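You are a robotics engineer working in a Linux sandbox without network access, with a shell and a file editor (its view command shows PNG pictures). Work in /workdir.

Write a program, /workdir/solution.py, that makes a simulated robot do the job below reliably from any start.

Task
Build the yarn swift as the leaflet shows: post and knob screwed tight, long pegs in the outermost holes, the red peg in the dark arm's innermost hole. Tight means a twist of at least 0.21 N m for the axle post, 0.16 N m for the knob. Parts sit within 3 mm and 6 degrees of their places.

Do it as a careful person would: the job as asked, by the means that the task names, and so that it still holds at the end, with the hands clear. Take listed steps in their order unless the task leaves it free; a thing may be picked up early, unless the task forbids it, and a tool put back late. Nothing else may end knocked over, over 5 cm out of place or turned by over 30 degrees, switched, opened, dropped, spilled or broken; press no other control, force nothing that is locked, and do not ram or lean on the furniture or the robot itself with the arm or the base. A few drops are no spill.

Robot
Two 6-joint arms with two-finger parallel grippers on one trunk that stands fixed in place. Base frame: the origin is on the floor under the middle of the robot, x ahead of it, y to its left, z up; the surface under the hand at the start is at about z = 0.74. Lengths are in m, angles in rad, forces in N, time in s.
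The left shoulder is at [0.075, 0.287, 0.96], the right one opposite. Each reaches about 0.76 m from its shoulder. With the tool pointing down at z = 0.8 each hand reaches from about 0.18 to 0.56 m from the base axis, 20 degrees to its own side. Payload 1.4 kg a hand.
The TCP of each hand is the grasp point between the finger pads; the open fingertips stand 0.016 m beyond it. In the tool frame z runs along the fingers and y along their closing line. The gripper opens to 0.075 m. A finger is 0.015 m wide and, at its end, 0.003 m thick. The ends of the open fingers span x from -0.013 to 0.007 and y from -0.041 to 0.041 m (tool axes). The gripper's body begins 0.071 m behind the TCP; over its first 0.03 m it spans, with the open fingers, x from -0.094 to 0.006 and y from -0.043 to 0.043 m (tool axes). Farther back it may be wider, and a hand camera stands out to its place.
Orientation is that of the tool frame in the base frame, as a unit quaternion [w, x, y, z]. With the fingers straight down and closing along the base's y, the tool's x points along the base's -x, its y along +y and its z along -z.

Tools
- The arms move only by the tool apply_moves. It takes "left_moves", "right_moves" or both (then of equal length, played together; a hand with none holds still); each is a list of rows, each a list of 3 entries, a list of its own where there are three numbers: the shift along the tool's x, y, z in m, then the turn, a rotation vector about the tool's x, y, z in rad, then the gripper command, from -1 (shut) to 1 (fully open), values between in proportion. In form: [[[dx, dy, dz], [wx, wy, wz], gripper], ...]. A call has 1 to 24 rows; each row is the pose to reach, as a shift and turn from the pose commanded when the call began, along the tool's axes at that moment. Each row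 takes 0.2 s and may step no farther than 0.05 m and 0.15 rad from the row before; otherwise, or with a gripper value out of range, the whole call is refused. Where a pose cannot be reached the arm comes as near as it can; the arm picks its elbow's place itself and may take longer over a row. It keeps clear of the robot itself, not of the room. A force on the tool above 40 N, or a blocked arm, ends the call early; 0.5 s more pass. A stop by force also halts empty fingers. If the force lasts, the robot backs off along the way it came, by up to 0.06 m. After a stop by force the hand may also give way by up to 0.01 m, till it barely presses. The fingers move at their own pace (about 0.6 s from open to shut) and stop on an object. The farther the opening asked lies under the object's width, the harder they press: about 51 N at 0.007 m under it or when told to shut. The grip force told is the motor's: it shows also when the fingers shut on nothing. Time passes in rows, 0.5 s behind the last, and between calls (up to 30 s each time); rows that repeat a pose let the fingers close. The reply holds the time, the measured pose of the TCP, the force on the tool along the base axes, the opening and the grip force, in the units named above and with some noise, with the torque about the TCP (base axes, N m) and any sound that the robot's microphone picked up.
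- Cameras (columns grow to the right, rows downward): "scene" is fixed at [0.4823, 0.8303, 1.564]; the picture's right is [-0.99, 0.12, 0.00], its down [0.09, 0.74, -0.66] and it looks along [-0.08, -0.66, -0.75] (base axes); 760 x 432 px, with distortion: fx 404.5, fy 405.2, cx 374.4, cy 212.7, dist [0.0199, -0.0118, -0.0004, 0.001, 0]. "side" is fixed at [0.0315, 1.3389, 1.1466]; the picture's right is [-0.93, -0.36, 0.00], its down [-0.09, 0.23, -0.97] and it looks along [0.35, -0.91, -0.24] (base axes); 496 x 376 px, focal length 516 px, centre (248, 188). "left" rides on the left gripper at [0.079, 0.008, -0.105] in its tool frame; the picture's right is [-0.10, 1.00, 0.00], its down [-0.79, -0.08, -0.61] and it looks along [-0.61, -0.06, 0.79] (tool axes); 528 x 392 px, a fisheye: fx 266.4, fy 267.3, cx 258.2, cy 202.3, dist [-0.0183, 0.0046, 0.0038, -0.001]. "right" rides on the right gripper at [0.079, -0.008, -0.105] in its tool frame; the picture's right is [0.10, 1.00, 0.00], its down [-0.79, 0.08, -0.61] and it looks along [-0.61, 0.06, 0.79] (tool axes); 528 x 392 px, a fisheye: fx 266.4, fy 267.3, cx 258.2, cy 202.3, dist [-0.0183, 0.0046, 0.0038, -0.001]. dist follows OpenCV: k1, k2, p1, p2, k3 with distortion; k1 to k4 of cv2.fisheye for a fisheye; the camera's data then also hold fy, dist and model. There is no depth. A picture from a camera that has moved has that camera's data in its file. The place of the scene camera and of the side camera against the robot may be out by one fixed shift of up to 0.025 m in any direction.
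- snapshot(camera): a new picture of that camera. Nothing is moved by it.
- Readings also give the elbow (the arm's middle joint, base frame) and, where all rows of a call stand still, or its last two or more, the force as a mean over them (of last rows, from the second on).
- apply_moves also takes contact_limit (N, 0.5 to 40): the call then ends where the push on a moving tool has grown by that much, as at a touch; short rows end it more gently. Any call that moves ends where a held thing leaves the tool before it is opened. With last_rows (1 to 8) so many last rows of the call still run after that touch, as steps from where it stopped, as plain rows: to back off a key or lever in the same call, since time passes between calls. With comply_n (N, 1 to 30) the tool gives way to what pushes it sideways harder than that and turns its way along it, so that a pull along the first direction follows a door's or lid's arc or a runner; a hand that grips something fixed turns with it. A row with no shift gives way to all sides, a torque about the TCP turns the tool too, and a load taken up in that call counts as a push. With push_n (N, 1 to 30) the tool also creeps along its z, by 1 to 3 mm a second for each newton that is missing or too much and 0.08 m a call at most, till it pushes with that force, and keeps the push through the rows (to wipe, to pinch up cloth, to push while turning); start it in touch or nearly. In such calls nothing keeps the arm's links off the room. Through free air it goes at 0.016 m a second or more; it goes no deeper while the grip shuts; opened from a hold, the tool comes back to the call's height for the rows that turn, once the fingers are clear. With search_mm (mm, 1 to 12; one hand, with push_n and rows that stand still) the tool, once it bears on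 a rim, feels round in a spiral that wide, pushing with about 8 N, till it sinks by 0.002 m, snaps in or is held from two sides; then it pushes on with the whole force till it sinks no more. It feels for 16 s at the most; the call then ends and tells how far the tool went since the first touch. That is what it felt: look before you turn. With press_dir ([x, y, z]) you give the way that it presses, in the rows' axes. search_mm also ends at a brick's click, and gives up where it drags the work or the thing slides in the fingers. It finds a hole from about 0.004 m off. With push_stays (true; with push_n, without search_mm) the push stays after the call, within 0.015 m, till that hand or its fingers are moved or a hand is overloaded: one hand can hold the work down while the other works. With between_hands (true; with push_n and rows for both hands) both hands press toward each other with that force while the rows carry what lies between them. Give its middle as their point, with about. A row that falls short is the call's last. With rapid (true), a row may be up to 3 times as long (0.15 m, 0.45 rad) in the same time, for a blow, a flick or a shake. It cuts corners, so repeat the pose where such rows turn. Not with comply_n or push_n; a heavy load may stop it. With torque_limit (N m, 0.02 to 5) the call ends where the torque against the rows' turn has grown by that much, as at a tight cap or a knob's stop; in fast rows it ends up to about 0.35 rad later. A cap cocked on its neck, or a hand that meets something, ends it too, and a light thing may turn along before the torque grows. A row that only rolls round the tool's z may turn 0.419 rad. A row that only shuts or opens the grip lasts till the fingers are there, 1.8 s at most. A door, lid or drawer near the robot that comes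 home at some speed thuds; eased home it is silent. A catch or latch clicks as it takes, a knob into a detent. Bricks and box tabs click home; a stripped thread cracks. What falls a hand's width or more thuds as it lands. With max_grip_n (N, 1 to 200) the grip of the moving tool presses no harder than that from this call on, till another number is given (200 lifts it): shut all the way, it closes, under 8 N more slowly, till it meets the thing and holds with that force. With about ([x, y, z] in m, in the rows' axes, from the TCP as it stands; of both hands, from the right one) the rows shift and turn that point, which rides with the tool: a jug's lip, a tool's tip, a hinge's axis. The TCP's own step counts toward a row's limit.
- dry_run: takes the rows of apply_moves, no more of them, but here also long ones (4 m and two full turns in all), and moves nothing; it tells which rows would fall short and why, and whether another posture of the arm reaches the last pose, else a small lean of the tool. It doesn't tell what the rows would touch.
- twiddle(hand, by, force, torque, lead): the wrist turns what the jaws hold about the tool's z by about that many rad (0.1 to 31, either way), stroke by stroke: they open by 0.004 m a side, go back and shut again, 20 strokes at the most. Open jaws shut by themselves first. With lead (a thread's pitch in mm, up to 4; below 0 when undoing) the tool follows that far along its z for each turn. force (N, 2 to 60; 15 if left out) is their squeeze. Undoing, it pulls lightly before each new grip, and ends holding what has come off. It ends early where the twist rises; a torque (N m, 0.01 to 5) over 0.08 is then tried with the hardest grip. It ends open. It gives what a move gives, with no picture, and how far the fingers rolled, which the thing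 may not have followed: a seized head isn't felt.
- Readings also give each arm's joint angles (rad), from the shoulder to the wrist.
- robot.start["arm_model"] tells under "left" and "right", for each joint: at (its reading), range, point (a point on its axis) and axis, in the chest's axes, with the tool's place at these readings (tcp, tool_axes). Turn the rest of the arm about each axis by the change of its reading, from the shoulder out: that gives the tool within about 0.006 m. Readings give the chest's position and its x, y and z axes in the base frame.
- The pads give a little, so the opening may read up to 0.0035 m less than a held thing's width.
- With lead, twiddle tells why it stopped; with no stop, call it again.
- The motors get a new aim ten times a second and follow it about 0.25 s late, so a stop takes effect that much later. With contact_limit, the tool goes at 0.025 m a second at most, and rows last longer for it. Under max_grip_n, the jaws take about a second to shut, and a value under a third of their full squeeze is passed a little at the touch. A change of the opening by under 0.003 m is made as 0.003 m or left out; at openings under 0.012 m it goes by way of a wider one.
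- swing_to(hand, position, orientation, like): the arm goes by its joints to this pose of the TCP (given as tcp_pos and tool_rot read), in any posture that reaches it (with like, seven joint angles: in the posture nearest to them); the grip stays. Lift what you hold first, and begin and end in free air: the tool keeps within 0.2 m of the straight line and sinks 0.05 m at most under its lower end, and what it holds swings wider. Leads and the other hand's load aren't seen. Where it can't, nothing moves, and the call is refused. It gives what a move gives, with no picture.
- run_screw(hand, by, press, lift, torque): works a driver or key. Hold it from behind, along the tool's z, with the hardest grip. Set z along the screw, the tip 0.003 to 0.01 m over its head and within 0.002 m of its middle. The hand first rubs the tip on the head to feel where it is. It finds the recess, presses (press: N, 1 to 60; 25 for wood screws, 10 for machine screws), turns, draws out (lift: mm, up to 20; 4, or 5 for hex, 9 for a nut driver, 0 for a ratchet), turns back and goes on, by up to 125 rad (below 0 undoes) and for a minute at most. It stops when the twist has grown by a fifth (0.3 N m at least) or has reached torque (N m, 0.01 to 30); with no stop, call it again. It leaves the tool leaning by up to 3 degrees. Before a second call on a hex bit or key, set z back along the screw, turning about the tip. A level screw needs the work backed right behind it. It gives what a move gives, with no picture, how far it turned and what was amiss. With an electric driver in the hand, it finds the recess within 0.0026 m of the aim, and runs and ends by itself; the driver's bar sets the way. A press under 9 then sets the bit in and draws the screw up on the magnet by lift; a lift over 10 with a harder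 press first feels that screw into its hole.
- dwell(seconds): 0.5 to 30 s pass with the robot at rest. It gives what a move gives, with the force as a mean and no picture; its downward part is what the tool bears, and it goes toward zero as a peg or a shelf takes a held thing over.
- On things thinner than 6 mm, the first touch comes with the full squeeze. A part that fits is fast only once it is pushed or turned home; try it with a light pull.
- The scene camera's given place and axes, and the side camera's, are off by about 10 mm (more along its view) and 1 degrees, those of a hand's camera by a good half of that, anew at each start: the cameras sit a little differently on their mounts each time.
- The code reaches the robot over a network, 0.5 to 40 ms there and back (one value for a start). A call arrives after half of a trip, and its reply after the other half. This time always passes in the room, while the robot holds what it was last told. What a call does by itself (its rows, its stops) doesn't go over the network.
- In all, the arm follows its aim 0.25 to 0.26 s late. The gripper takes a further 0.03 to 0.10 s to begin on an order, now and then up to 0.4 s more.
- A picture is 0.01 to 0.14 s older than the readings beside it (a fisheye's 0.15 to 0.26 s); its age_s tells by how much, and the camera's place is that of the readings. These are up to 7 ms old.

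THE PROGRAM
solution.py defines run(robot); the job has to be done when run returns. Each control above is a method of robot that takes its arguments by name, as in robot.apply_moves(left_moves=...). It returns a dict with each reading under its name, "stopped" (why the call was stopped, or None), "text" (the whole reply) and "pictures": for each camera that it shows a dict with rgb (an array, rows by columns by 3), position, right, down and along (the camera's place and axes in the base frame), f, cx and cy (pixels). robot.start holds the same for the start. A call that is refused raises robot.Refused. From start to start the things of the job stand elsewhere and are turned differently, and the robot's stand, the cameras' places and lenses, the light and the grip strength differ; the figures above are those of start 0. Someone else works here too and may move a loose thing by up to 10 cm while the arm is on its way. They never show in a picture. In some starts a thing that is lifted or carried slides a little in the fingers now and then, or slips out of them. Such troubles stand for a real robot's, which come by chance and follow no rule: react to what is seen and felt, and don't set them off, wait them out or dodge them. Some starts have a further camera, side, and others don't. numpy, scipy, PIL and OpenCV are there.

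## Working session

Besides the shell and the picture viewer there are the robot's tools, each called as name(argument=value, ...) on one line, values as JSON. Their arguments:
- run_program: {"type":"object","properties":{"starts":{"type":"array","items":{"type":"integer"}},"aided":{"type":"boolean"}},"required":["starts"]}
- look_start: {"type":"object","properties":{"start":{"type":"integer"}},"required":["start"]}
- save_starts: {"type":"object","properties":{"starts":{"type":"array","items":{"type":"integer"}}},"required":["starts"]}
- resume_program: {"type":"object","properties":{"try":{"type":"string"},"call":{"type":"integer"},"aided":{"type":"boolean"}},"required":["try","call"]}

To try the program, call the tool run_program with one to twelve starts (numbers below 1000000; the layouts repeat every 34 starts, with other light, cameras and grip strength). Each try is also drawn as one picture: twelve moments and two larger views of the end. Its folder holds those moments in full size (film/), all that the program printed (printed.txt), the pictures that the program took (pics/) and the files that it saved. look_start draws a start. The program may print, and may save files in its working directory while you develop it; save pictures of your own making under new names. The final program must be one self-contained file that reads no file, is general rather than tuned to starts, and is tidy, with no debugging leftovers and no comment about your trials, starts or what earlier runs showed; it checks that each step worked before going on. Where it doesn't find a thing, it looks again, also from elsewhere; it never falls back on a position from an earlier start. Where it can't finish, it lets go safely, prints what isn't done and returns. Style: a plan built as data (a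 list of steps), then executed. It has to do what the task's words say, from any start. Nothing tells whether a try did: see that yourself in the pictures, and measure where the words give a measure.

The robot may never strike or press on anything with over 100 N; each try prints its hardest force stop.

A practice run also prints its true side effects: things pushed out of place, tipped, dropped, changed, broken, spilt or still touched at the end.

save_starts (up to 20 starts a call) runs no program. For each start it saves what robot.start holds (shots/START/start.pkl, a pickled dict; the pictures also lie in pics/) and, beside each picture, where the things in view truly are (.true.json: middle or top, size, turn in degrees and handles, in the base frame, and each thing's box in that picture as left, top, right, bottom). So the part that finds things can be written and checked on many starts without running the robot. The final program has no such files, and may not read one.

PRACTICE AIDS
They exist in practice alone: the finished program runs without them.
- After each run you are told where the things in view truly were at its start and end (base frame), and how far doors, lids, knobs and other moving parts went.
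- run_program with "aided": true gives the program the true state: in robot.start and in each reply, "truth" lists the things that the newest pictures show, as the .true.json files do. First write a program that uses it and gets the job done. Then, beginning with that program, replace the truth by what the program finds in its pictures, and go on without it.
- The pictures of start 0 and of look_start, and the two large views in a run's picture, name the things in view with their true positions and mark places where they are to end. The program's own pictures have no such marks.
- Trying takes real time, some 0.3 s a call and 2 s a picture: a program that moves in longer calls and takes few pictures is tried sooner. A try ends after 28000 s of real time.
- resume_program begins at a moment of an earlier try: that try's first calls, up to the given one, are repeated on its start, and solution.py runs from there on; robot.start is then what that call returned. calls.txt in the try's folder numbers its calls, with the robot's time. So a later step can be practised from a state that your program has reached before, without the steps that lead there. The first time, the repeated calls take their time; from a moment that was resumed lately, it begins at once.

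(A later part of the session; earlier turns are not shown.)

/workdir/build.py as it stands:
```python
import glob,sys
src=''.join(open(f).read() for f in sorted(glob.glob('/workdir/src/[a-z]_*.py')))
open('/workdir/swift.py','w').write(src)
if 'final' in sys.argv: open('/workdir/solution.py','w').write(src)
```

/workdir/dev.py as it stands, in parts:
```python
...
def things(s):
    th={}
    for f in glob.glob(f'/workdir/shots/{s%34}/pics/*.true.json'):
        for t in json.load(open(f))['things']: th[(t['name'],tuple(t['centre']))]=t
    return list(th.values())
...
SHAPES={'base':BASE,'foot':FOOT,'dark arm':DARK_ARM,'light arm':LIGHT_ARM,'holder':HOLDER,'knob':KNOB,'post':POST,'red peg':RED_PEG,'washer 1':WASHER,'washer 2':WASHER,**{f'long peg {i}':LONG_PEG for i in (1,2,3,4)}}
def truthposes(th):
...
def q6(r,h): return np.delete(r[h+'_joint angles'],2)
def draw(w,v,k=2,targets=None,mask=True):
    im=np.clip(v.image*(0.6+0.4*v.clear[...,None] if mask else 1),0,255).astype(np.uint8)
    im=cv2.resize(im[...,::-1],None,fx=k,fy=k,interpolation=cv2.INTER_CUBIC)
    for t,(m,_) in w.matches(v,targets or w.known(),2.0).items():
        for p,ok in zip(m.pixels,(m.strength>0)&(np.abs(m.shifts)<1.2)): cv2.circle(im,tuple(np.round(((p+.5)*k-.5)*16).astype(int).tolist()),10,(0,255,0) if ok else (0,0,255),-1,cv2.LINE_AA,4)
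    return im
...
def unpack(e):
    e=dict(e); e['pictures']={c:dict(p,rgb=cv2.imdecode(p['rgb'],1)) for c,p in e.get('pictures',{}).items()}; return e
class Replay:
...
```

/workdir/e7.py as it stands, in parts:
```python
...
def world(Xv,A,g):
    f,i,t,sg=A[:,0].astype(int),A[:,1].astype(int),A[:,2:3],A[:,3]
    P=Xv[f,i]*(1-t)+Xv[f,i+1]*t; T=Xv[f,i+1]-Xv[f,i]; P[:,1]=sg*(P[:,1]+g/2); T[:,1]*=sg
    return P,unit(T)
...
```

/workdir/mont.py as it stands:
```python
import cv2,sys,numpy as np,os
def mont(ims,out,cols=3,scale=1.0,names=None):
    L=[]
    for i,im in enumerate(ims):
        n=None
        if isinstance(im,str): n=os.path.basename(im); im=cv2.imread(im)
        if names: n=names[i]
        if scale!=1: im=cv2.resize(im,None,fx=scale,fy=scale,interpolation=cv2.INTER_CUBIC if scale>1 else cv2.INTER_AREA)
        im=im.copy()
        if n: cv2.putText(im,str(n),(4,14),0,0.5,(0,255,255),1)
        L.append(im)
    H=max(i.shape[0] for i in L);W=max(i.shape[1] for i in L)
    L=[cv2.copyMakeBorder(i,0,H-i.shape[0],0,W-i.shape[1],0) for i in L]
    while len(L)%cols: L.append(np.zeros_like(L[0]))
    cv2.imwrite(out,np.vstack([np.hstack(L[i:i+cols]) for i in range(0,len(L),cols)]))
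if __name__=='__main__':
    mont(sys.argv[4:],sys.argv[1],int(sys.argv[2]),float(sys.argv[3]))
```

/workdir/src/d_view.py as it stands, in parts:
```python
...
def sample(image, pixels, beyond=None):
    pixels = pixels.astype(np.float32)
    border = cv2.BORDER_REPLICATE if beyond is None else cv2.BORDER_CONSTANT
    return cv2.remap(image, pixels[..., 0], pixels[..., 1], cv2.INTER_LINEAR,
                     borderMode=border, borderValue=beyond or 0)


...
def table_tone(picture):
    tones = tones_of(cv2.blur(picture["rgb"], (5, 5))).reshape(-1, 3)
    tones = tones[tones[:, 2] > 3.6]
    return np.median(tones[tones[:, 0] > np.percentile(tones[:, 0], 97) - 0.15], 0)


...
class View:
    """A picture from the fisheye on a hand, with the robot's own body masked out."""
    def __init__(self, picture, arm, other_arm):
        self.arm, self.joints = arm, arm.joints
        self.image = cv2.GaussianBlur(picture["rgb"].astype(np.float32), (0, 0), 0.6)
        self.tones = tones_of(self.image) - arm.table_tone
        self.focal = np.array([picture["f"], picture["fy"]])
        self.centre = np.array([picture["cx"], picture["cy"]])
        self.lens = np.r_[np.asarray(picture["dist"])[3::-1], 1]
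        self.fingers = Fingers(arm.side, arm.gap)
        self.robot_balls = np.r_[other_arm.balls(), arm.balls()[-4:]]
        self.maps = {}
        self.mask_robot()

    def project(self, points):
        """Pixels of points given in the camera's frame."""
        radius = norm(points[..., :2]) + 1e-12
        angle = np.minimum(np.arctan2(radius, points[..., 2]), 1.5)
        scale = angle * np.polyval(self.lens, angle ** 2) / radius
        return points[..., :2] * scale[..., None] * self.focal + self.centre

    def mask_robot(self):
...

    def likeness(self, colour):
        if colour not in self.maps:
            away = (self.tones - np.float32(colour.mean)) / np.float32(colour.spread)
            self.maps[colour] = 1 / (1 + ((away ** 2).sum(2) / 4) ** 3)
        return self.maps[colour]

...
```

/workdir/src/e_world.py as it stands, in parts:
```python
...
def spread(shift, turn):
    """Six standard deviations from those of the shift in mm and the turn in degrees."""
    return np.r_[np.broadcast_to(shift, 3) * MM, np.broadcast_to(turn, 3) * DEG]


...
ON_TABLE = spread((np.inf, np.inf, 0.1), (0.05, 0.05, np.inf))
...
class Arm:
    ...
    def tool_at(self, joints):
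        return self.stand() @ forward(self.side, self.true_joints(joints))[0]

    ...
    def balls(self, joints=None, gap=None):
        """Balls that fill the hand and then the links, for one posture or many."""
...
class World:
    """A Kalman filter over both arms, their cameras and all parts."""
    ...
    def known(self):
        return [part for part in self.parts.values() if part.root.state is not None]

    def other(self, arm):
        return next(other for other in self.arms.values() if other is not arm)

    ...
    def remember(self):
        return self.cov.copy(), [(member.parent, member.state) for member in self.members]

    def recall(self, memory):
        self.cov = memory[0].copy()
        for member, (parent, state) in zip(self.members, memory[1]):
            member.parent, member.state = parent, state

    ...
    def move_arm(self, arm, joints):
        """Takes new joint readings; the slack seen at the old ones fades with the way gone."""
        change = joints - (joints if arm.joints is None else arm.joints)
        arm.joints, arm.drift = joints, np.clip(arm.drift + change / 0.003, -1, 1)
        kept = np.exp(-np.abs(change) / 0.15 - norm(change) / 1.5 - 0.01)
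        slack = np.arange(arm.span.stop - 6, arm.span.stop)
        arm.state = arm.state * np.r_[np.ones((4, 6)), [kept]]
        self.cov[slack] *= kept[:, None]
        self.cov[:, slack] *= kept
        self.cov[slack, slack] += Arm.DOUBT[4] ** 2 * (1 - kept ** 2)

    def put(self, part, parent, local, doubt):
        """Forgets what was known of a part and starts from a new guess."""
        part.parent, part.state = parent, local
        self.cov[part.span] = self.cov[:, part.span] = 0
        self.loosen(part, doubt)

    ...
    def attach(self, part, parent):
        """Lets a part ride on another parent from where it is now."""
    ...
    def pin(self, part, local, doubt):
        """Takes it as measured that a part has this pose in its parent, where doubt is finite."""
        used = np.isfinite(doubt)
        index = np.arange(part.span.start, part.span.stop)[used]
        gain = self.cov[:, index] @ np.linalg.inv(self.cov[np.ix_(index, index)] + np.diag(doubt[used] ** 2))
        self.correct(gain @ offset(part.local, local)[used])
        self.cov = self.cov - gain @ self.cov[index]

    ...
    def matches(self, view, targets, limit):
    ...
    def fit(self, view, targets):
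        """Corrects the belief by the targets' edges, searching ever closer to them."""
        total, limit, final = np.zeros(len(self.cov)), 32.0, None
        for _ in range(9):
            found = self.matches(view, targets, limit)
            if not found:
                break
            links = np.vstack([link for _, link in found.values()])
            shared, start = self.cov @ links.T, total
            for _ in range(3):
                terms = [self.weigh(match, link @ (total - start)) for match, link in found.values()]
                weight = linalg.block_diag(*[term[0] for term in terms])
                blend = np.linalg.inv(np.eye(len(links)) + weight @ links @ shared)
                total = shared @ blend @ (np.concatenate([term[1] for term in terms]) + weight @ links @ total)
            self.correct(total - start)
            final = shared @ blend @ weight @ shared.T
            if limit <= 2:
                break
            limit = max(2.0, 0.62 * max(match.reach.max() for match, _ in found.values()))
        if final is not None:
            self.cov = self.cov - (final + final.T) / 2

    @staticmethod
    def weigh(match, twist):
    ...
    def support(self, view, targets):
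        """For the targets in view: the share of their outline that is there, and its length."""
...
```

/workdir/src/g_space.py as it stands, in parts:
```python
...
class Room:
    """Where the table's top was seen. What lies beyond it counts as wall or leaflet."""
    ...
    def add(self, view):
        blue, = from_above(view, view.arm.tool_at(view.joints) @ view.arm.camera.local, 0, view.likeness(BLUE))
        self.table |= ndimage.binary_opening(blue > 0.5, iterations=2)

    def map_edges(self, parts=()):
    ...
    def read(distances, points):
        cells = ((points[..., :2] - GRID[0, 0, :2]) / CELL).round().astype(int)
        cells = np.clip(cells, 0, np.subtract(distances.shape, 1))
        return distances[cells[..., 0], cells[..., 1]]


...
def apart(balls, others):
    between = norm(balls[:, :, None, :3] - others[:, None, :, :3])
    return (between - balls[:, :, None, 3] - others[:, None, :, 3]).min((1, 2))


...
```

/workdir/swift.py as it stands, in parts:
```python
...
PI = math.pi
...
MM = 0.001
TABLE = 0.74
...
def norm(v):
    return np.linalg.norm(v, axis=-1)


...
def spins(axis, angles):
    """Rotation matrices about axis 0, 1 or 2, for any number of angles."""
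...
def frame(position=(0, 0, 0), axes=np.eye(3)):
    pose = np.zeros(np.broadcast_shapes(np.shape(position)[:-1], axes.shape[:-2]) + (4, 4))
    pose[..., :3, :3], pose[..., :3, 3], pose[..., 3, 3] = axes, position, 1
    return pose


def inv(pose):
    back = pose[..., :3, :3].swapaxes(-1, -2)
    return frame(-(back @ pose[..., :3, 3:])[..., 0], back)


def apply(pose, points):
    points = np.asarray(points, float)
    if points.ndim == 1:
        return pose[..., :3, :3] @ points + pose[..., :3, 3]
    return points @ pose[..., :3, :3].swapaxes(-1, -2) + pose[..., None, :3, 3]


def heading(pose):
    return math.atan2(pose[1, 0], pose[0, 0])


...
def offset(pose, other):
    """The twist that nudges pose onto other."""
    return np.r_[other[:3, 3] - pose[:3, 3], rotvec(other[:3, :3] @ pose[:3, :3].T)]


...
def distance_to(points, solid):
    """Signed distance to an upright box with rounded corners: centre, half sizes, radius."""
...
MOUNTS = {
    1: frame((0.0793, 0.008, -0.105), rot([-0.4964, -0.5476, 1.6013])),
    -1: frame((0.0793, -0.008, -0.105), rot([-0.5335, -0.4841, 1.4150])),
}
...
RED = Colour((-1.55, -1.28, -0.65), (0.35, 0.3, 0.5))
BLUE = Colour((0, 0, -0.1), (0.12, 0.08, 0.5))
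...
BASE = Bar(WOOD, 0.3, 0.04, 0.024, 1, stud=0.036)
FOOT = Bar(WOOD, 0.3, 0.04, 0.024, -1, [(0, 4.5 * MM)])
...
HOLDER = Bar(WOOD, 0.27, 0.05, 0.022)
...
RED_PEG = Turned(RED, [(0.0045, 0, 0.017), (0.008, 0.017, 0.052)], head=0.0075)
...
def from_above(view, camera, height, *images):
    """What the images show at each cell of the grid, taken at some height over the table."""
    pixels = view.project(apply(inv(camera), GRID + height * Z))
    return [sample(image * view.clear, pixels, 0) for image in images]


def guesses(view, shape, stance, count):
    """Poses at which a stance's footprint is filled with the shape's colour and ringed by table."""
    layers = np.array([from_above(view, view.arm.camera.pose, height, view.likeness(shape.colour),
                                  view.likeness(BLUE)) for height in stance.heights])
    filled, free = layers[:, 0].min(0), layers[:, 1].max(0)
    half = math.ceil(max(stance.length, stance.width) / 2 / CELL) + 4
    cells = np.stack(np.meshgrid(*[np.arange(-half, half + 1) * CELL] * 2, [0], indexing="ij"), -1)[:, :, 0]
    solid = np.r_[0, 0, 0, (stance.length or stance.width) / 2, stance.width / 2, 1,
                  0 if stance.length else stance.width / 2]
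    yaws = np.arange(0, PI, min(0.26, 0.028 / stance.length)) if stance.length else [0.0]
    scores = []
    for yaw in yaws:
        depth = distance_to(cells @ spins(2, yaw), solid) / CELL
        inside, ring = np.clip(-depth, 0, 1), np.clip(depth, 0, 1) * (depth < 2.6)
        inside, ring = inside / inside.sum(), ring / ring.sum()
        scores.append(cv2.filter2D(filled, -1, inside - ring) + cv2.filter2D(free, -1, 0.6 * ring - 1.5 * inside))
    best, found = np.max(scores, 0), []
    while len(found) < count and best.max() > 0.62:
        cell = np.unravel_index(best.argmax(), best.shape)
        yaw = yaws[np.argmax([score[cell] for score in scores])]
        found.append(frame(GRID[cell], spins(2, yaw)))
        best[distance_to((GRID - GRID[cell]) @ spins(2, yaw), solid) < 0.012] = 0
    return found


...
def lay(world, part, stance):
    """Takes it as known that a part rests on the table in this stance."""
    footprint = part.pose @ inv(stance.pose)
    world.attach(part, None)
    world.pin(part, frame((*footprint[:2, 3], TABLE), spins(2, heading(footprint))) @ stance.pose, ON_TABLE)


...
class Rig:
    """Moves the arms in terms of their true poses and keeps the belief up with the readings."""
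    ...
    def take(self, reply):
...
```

run_program(starts=[34], aided=true)

```text
start 34: the program ran to its end; ended at 228 s after 221 calls; force stops 0; side effects: none; picture: runs/010_start34/film.png
truly, at the start (base frame, m): swift base middle [0.398, 0.281, 0.758], turned -166.0 degrees; cross foot middle [0.247, 0.044, 0.752], turned 91.0 degrees; glide washer middle [0.589, 0.14, 0.744], turned 98.0 degrees; glide washer middle [0.385, -0.408, 0.744], turned 55.0 degrees; dark arm middle [0.505, 0.394, 0.75], turned 4.0 degrees; light arm middle [0.489, 0.517, 0.75], turned 16.0 degrees; long peg middle [0.466, -0.202, 0.803], turned -73.0 degrees; long peg middle [0.519, -0.185, 0.803], turned -73.0 degrees; long peg middle [0.571, -0.169, 0.803], turned -73.0 degrees; long peg middle [0.624, -0.153, 0.803], turned -73.0 degrees; short peg middle [0.414, -0.218, 0.779], turned -73.0 degrees; axle post middle [0.399, -0.309, 0.755], turned -166.0 degrees; knob middle [0.343, 0.161, 0.75], turned 155.0 degrees; peg holder middle [0.519, -0.185, 0.751], turned -73.0 degrees
truly, at the end (base frame, m): swift base middle [0.398, 0.281, 0.758], turned -166.0 degrees; cross foot middle [0.247, 0.044, 0.752], turned 91.0 degrees; glide washer middle [0.589, 0.14, 0.744], turned 98.0 degrees; glide washer middle [0.385, -0.408, 0.744], turned 55.0 degrees; dark arm middle [0.505, 0.394, 0.75], turned 4.0 degrees; light arm middle [0.489, 0.517, 0.75], turned 16.0 degrees; long peg middle [0.466, -0.202, 0.803], turned -73.0 degrees; long peg middle [0.519, -0.185, 0.803], turned -73.0 degrees; long peg middle [0.571, -0.169, 0.803], turned -73.0 degrees; long peg middle [0.624, -0.153, 0.803], turned -73.0 degrees; short peg middle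 [0.414, -0.218, 0.779], turned -73.0 degrees; axle post middle [0.399, -0.309, 0.755], turned -166.0 degrees; knob middle [0.343, 0.161, 0.75], turned 155.0 degrees; peg holder middle [0.519, -0.185, 0.751], turned -73.0 degrees; leaflet middle [0.794, 0.105, 0.873], turned -87.0 degrees
0 aim [ 2.  4.  6.  8. 10. 12. 10.  8.  6.  4.  2.  0. -2. -4. -6. -8. -6. -4. -2.  0.]
  got [ 4.7  4.4  7.1  7.   8.6 10.1 10.1  8.6  5.2  7.5  6.1  4.7  3.3  0.4 -2.1 -2.1 -2.1 -0.7 -0.5  1.7] [ 1.7 -9.4  7.3 -2.1  5.3  1. ]
1 aim [ 2.  4.  6.  8. 10. 12. 10.  8.  6.  4.  2.  0. -2. -4. -6. -8. -6. -4. -2.  0.]
  got [0.9 0.9 0.4 1.3 3.8 3.8 3.8 4.7 4.7 3.7 4.2 3.4 2.9 0.  1.5 1.2 1.2 0.9 1.3 1.2] [ 3.2  1.2  3.7 -3.2  5.5  1. ]
2 aim [ 2.  4.  6.  8. 10. 12. 10.  8.  6.  4.  2.  0. -2. -4. -6. -8. -6. -4. -2.  0.]
  got [ 4.1  3.9  9.   9.  11.1 16.9 15.9 13.6  5.6  6.   0.8 -1.4 -6.6 -7.1 -8.7 -5.  -5.  -5.1 -2.9 -3.1] [ 0.6  3.  -3.1  1.2  3.8  0.9]
3 aim [  3.   6.   9.  12.  15.  18.  15.  12.   9.   6.   3.   0.  -3.  -6.  -9. -12.  -9.  -6.  -3.   0.]
  got [-0.5  1.   8.5  6.6  8.2 17.2 17.3  8.1 10.2 10.8  3.   1.1 -1.  -0.8 -2.2 -4.8 -6.1 -4.5 -3.7 -4.3] [-0.4  3.1 -0.5 -4.3  0.7 -1.1]
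4 aim [  3.   6.   9.  12.  15.  18.  15.  12.   9.   6.   3.   0.  -3.  -6.  -9. -12.  -9.  -6.  -3.   0.]
  got [ 0.8  5.7  5.6  7.5  8.7 14.8 14.3 12.7 12.7  7.5  7.5  7.5  1.6  1.7 -3.4 -6.4 -6.5 -6.4 -6.4  0.5] [ 0.2  3.2  0.5 -2.3  0.5 -1.1]
5 aim [  3.   6.   9.  12.  15.  18.  15.  12.   9.   6.   3.  -0.  -3.  -6.  -9. -12.  -9.  -6.  -3.  -0.]
  got [-1.1  2.9  3.   5.9  5.9  9.8  9.8  9.8  9.8  9.8  0.8  0.8  0.8 -2.1 -2.1 -8.  -8.2 -8.1 -8.1 -2.2] [-0.7  2.9  0.1 -2.5 -1.1 -2.2]
plain 0 mean [ 0.5 -0.2  2.5 -0.1 -0.1  0.1] std [0.8 0.6 1.2 0.1 0.2 0.1]
iter 0 mean [ 0.5 -0.3  2.6 -0.1 -0.2  0. ] std [0.4 0.8 0.9 0.1 0.1 0.1]
iter 1 mean [ 0.   0.2  0.4 -0.  -0.1  0. ] std [0.6 0.4 0.6 0.1 0.2 0.1]
iter 2 mean [-0.5  0.1 -0.7  0.1  0.1 -0.1] std [0.5 0.3 0.5 0.1 0.1 0.1]
iter 3 mean [-0.3  0.3 -0.8  0.1  0.1  0. ] std [0.6 0.5 0.5 0.1 0.2 0.1]
iter 4 mean [-0.1 -0.2 -0.6  0.   0.1  0. ] std [0.5 0.4 0.7 0.1 0.1 0.1]
dither 0 mean [-0.   0.4 -0.3  0.1  0.2  0. ] std [0.3 0.3 0.4 0.  0.  0. ]
jdither 0 mean [-0.1  0.2  0.3  0.  -0.  -0.1] std [0.3 0.3 0.4 0.1 0.1 0.1]
[-0.4  0.5 -0.4 -0.   0.  -0. ] [0.414, 0.529, 0.0, 1.557, 1.056, 1.564, 0.113] [0.3803, 0.153, 0.8793]
[-0.3  0.4 -0.3 -0.1  0.  -0. ] [0.414, 0.529, 0.0, 1.557, 1.056, 1.564, 0.113] [0.3804, 0.1529, 0.8794]
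[-0.3  0.4 -0.3 -0.1  0.  -0. ] [0.414, 0.529, 0.0, 1.557, 1.056, 1.564, 0.113] [0.3804, 0.1529, 0.8794]
[-0.3  0.4 -0.3 -0.1  0.  -0. ] [0.414, 0.529, 0.0, 1.557, 1.056, 1.564, 0.113] [0.3804, 0.1529, 0.8794]
```

```bash
cd /workdir && cat > src/f_find.py <<'E'


# ---------------------------------------------------------------- finding parts on the table

CELL = 5 * MM
GRID = np.stack(np.meshgrid(np.arange(0, 1, CELL), np.arange(-0.8, 1, CELL), [TABLE], indexing="ij"), -1)[:, :, 0]
LOOKALIKES = {BASE: [FOOT, HOLDER], FOOT: [BASE, HOLDER]}
LONG_PEGS = [f"long peg {number}" for number in (1, 2, 3, 4)]
IN_HOLDER = {name: frame((0.055 * (slot - 2), 0, 0.005)) for slot, name in enumerate(["red peg"] + LONG_PEGS)}
HALF_TURN = frame(axes=spins(2, PI))


def from_above(view, height, *images):
    """What the images show at each cell of the grid, taken at some height over the table."""
    pixels = view.project(apply(inv(view.camera), GRID + height * Z))
    return [sample(image * view.clear, pixels, 0) for image in images]


def colour_at(view, colour, points):
    return sample(view.likeness(colour) * view.clear, view.project(apply(inv(view.camera), points))[None], 0)[0]


def guesses(views, shape, stance, count):
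    """Poses at which a stance's footprint is filled with the shape's colour and ringed by table."""
    sums = 1e-3
    for view in views:
        layers = np.array([from_above(view, height, view.likeness(shape.colour), view.likeness(BLUE), 1)
                           for height in stance.heights])
        clear = layers[:, 2].min(0)
        sums += np.array([layers[:, 0].min(0), layers[:, 1].max(0) * clear, clear]) / norm(GRID - view.camera[:3, 3]) ** 3
    filled, free = (sums[:2] / (sums[2] + 0.1)).astype(np.float32)
    half = math.ceil(max(stance.length, stance.width) / 2 / CELL) + 4
    cells = np.stack(np.meshgrid(*[np.arange(-half, half + 1) * CELL] * 2, [0], indexing="ij"), -1)[:, :, 0]
    solid = np.r_[0, 0, 0, (stance.length or stance.width) / 2, stance.width / 2, 1,
                  0 if stance.length else stance.width / 2]
    yaws = np.arange(0, PI, min(0.26, 0.028 / stance.length)) if stance.length else [0.0]
    scores = []
    for yaw in yaws:
        depth = distance_to(cells @ spins(2, yaw), solid) / CELL
        inside, ring = np.clip(-depth, 0, 1), np.clip(depth, 0, 1) * (depth < 2.6)
        inside, ring = inside / inside.sum(), ring / ring.sum()
        scores.append(cv2.filter2D(filled, -1, inside - ring) + cv2.filter2D(free, -1, 0.6 * ring - 1.5 * inside))
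    best, found = np.max(scores, 0), []
    while len(found) < count and best.max() > 0.5:
        cell = np.unravel_index(best.argmax(), best.shape)
        yaw = yaws[np.argmax([score[cell] for score in scores])]
        found.append(frame(GRID[cell], spins(2, yaw)))
        best[distance_to((GRID - GRID[cell]) @ spins(2, yaw), solid) < 0.012] = 0
    return found


def overlap(shape, pose, other):
    """How deep a shape lies in a part; below zero if they are apart."""
    centres = apply(inv(other.pose) @ pose, shape.balls[:, :3])
    return max((shape.balls[:, 3] - distance_to(centres, solid)).max() for solid in other.shape.solids)


def lay(world, part, stance):
    """Takes it as known that a part rests on the table in this stance."""
    footprint = part.pose @ inv(stance.pose)
    world.attach(part, None)
    world.pin(part, frame((*footprint[:2, 3], TABLE), spins(2, heading(footprint))) @ stance.pose, ON_TABLE)


def evidence(world, view, part):
    """Edges and colours that speak for a part's shape and pose, less those that are missing."""
    total = -3 * colour_at(view, BLUE, apply(part.pose, part.shape.balls[:, :3])).sum()
    for match, _ in world.matches(view, [part], 2.0).values():
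        total += match.weights @ (np.minimum(1, match.strength / 2.5) * (np.abs(match.shifts) < 1.2) - 0.5)
    return total


def fill_holder(world, views):
    """Puts the pegs in the holder, the red one at the end where red is seen."""
    holder, points = world.parts["holder"], apply(IN_HOLDER["red peg"], RED_PEG.balls[2:, :3])
    red = [max(colour_at(view, RED, apply(pose, points)).mean() for view in views)
           for pose in (holder.pose, holder.pose @ HALF_TURN)]
    if red[1] > red[0]:
        holder.state = holder.state @ HALF_TURN
    for name, seat in IN_HOLDER.items():
        if world.parts[name].state is None:
            world.put(world.parts[name], holder, seat, spread((0.3, 0.3, 0.1), (0.4, 0.4, 0)))
    return max(red) > 0.5


def try_guess(world, views, part, stance, footprint):
    """Fits a part from a guess. Tells whether the pictures bear it out, and how well."""
    others = [other for other in world.known() if other.root is not part]
    world.revisit(views[0])
    camera = views[0].arm.camera
    world.put(part, camera, inv(camera.pose) @ footprint @ stance.pose, spread(9, 8))
    lay(world, part, stance)
    for view in views:
        world.revisit(view)
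        world.fit(view, [part])
    filled = part.name != "holder" or world.parts["red peg"].state is not None or fill_holder(world, views)
    shares, merit = [(0, 1e-6)], 0
    for view in views:
        world.revisit(view)
        shares += world.support(view, [part]).values()
        merit += evidence(world, view, part)
    share, length = np.transpose(shares)
    borne_out = share @ length > 0.58 * length.sum() and length.max() > (12 if part.shape.round else 55)
    return filled and borne_out and all(overlap(part.shape, part.pose, other) < 3 * MM for other in others), merit


def find(world, views, part):
    """Looks anywhere on the table for a part whose place isn't known."""
    shape, before = part.shape, world.remember()
    for stance in shape.stances[::-1]:
        for footprint in guesses(views, shape, stance, 6):
            if any(overlap(shape, footprint @ stance.pose, other) > 0.01 for other in world.known()):
                continue
            spots = apply(footprint @ stance.pose, shape.balls[:, :3])
            nearest = sorted(views, key=lambda view: view.distance(spots))[:3]
            rivals = [(shape, footprint)] + [(other, footprint) for other in LOOKALIKES.get(shape, [])]
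            if shape.round and stance.length:
                rivals.append((shape, footprint @ HALF_TURN))
            results = []
            for part.shape, guess in rivals:
                fits, merit = try_guess(world, nearest, part, stance, guess)
                results.append((merit, fits and part.shape is shape, world.remember()))
                world.recall(before)
            part.shape = shape
            _, fits, memory = max(results, key=lambda result: result[0])
            if fits:
                world.recall(memory)
                return True
    return False
E
python3 - <<'E'
s=open('src/d_view.py').read()
s=s.replace('''        self.arm, self.joints = arm, arm.joints
''','''        self.arm, self.joints, self.camera = arm, arm.joints, arm.camera.pose
''').replace('''    def likeness(self, colour):''','''    def distance(self, points):
        """How far off the points are, counted the farther the more of them are masked."""
        local = apply(inv(self.camera), points)
        return norm(local).mean() / (0.01 + sample(self.clear, self.project(local)[None], 0).mean())

    def likeness(self, colour):''')
open('src/d_view.py','w').write(s)
s=open('src/e_world.py').read()
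s=s.replace('''        change = joints - (joints if arm.joints is None else arm.joints)
''','''        change = joints - (joints if arm.joints is None else arm.joints)
''').replace('''    def put(self, part''','''    def revisit(self, view):
        """Takes an arm back, in thought, to where a picture was taken."""
        if view.arm.joints is not view.joints:
            self.move_arm(view.arm, view.joints)

    def forget(self, part):
        part.parent = part.state = None

    def put(self, part''').replace('''        if final is not None:
            self.cov = self.cov - (final + final.T) / 2
''','''        if final is not None:
            self.cov = self.cov - (final + final.T) / 2
        view.camera = view.arm.camera.pose
''')
open('src/e_world.py','w').write(s)
s=open('src/g_space.py').read()
s=s.replace("from_above(view, view.arm.tool_at(view.joints) @ view.arm.camera.local, 0,","from_above(view, 0,")
open('src/g_space.py','w').write(s)
E
cat > t4.py <<'E'
from dev import *
def analyse(w,views):
    for v in views:
        w.revisit(v); w.fit(v,[v.arm]); v.mask_robot(); w.fit(v,w.known())
        for n in ('holder','light arm','dark arm','base','foot'):
            if w.parts[n].state is None: find(w,[v],w.parts[n])
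    first=[(p.name,p.pose) for p in w.known()]
    for v in views: w.revisit(v); w.fit(v,w.known())
    for p in w.parts.values(): w.forget(p)
    for n in ['holder','light arm','dark arm','base','foot','knob','washer 1','washer 2','post']: find(w,views,w.parts[n])
    for v in views: w.revisit(v); w.fit(v,w.known())
    return first
for run in sys.argv[1:]:
    s=int(run.split('start')[1]); R=Replay(run); TP=truthposes(things(s)); w=World(SHAPES); t0=time.time(); views=[]
    rig=Rig(R,w)
    for a in w.arms.values(): a.table_tone=table_tone(R.start['pictures'][a.name])
    for n,k,e in R.log[1:]:
        if n=='snapshot': a=w.arms[k['camera']]; views.append(View(unpack(e)['pictures'][a.name],a,w.other(a)))
        elif 'refused' not in e: rig.take(e)
    first=analyse(w,views)
    err=lambda name,pose: min(norm(pose[:3,3]-T[:3,3]) for n,T in TP.items() if SHAPES[n] is SHAPES[name])
    f=lambda L:' '.join(f'{n[:2]}{err(n,P)*1000:.0f}'+('!!!' if err(n,P)>.02 else '') for n,P in L if 'long' not in n)
    print(s,f'{time.time()-t0:.1f}s',f(first),'|',f([(p.name,p.pose) for p in w.known()]),'| missing',[n for n,p in w.parts.items() if p.state is None],flush=True)
    ims=[]
    for v in views: w.revisit(v); w.fit(v,w.known()); ims.append(draw(w,v,1))
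    room=Room(); [room.add(v) for v in views]; room.map_edges(w.known())
    m=np.dstack([room.table*255,(room.inland>0)*200,np.clip(room.roomy*2000,0,255)]).astype(np.uint8)[::-1,::-1]; ims.append(cv2.resize(m,None,fx=1.45,fy=1.45))
    mont(ims,f'v/d{s}.png',4,.9)
E
python3 build.py; export OMP_NUM_THREADS=1 OPENBLAS_NUM_THREADS=1; python3 t4.py runs/009_start{0,3,6,11,14} > /tmp/a & python3 t4.py runs/009_start{16,18,21,28,31} >/tmp/b; wait; cat /tmp/a /tmp/b
```

```text
0 17.4s ba4 fo4 da5 li5 ho5 re5 | ba3 fo3 da5 li5 kn3 po6 wa7 wa6 | missing ['holder', 'red peg', 'long peg 1', 'long peg 2', 'long peg 3', 'long peg 4']
3 18.4s ba6 fo5 da8 li9 ho3 re3 | ba6 fo5 da8 li9 ho3 po5 re3 wa7 wa6 | missing ['knob']
6 17.2s ba5 fo6 da5 li5 ho8 re8 | ba5 fo6 da6 li5 ho8 po11 re8 wa6 wa8 | missing ['knob']
11 16.6s ba4 fo2 da300!!! li292!!! ho3 re4 | ba4 da5 li5 wa4 | missing ['foot', 'holder', 'knob', 'post', 'red peg', 'washer 2', 'long peg 1', 'long peg 2', 'long peg 3', 'long peg 4']
14 15.8s ba13 fo13 da12 li12 ho12 re13 | ba13 fo13 da12 li12 ho12 kn12 po14 re13 wa13 wa13 | missing []
16 17.9s ba7 fo8 da5 li5 ho9 re9 | ba7 fo8 da5 li5 ho9 kn9 po9 re9 wa8 wa10 | missing []
18 20.2s ba9 fo10 da7 li7 ho10 re9 | ba9 fo9 da7 li7 ho10 kn10 po8 re9 wa9 wa10 | missing []
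21 19.0s ba4 fo6 da5 li6 ho4 re4 | ba6 fo8 da7 ho6 kn7 po4 re5 wa4 wa6 | missing ['light arm']
28 15.3s ba12 fo11 da13 li15 ho9 re9 | ba11 fo10 da13 li13 wa10 | missing ['holder', 'knob', 'post', 'red peg', 'washer 2', 'long peg 1', 'long peg 2', 'long peg 3', 'long peg 4']
31 17.7s ba7 fo8 da8 li8 ho6 re5 | ba8 fo7 da8 li8 kn5 po5 wa7 wa6 | missing ['holder', 'red peg', 'long peg 1', 'long peg 2', 'long peg 3', 'long peg 4']
```

View /workdir/v/d28.png

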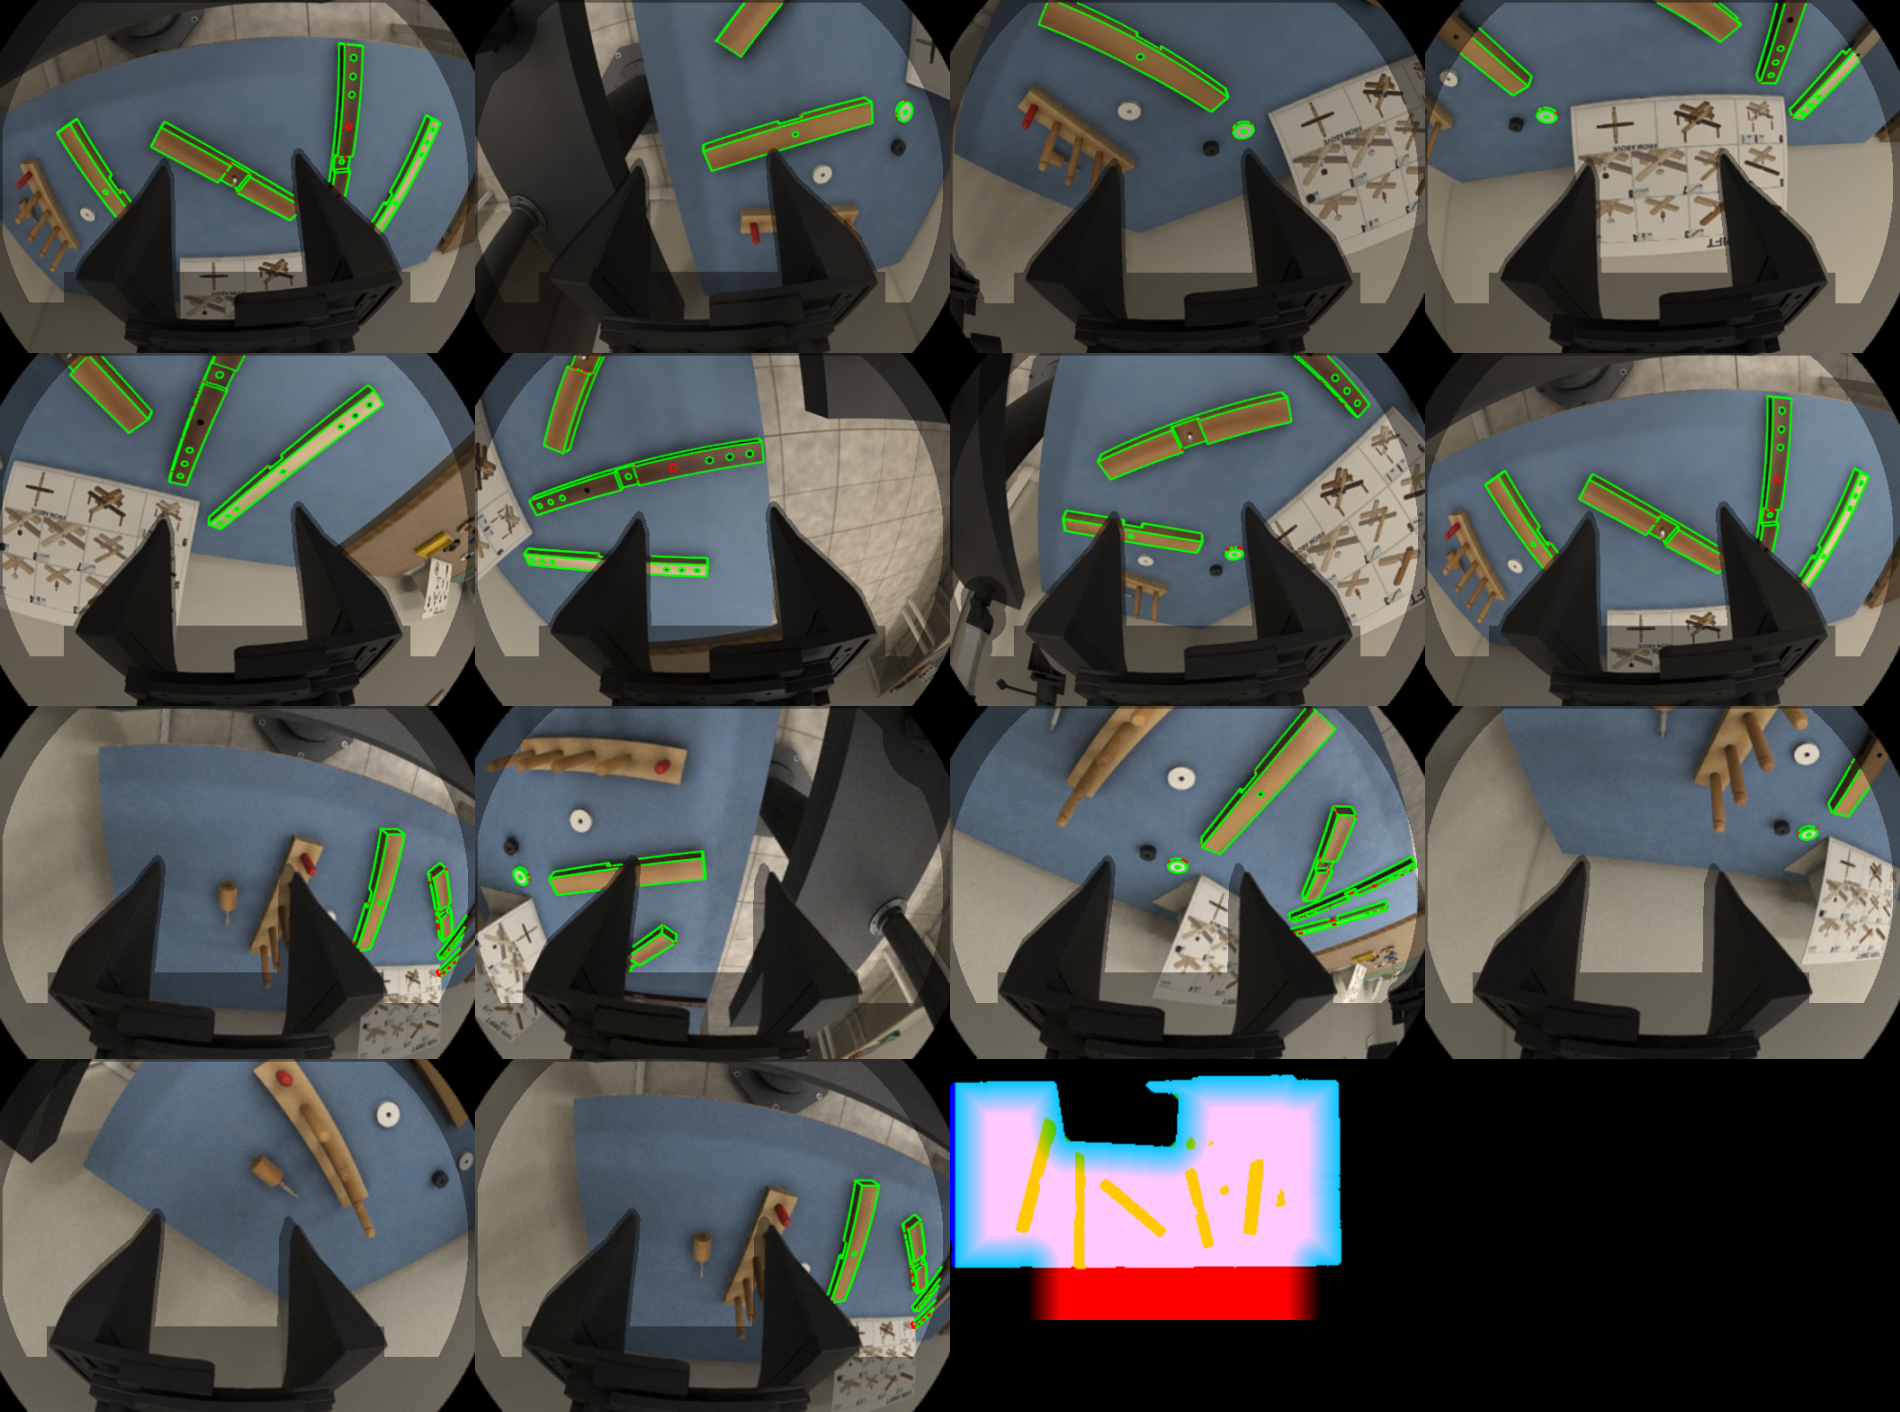

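```bash
cd /workdir && cat > t5.py <<'E'
from dev import *
MT=pickle.load(open('v/fingers.pkl','rb'))[1]; ims=[]
for s in range(34):
    d=pickle.load(open(f'shots/{s}/start.pkl','rb')); w=World(SHAPES); out=[]
    for a in w.arms.values(): w.move_arm(a,q6(d,a.name))
    for a in w.arms.values():
        p=d['pictures'][a.name]; a.table_tone=table_tone(p); v=View(p,a,w.other(a)); w.fit(v,[a]); v.mask_robot(); sh=w.support(v,[a])[a][0]
        e=offset(MT[s,a.name],a.camera.local)[:3]*1000+[0,0,.7]
        if norm(e)>1.5 or sh<.7: print(s,a.name,round(sh,2),e.round(1),offset(MOUNTS[a.side],MT[s,a.name])[:3]*1000); ims.append(draw(w,v,1,[a]))
mont(ims[:12],'v/a.png',4,.9)
E
python3 t5.py
```

```text
9 left 0.13 [ 1.9 -7.5 -2.2] [ 2.76   9.486 -3.156]
15 right 0.52 [  2.2  -3.4 -12.7] [0.6   3.78  0.123]
24 left 0.4 [ 7.1  3.  -9.3] [-7.277 -8.009  8.948]
```

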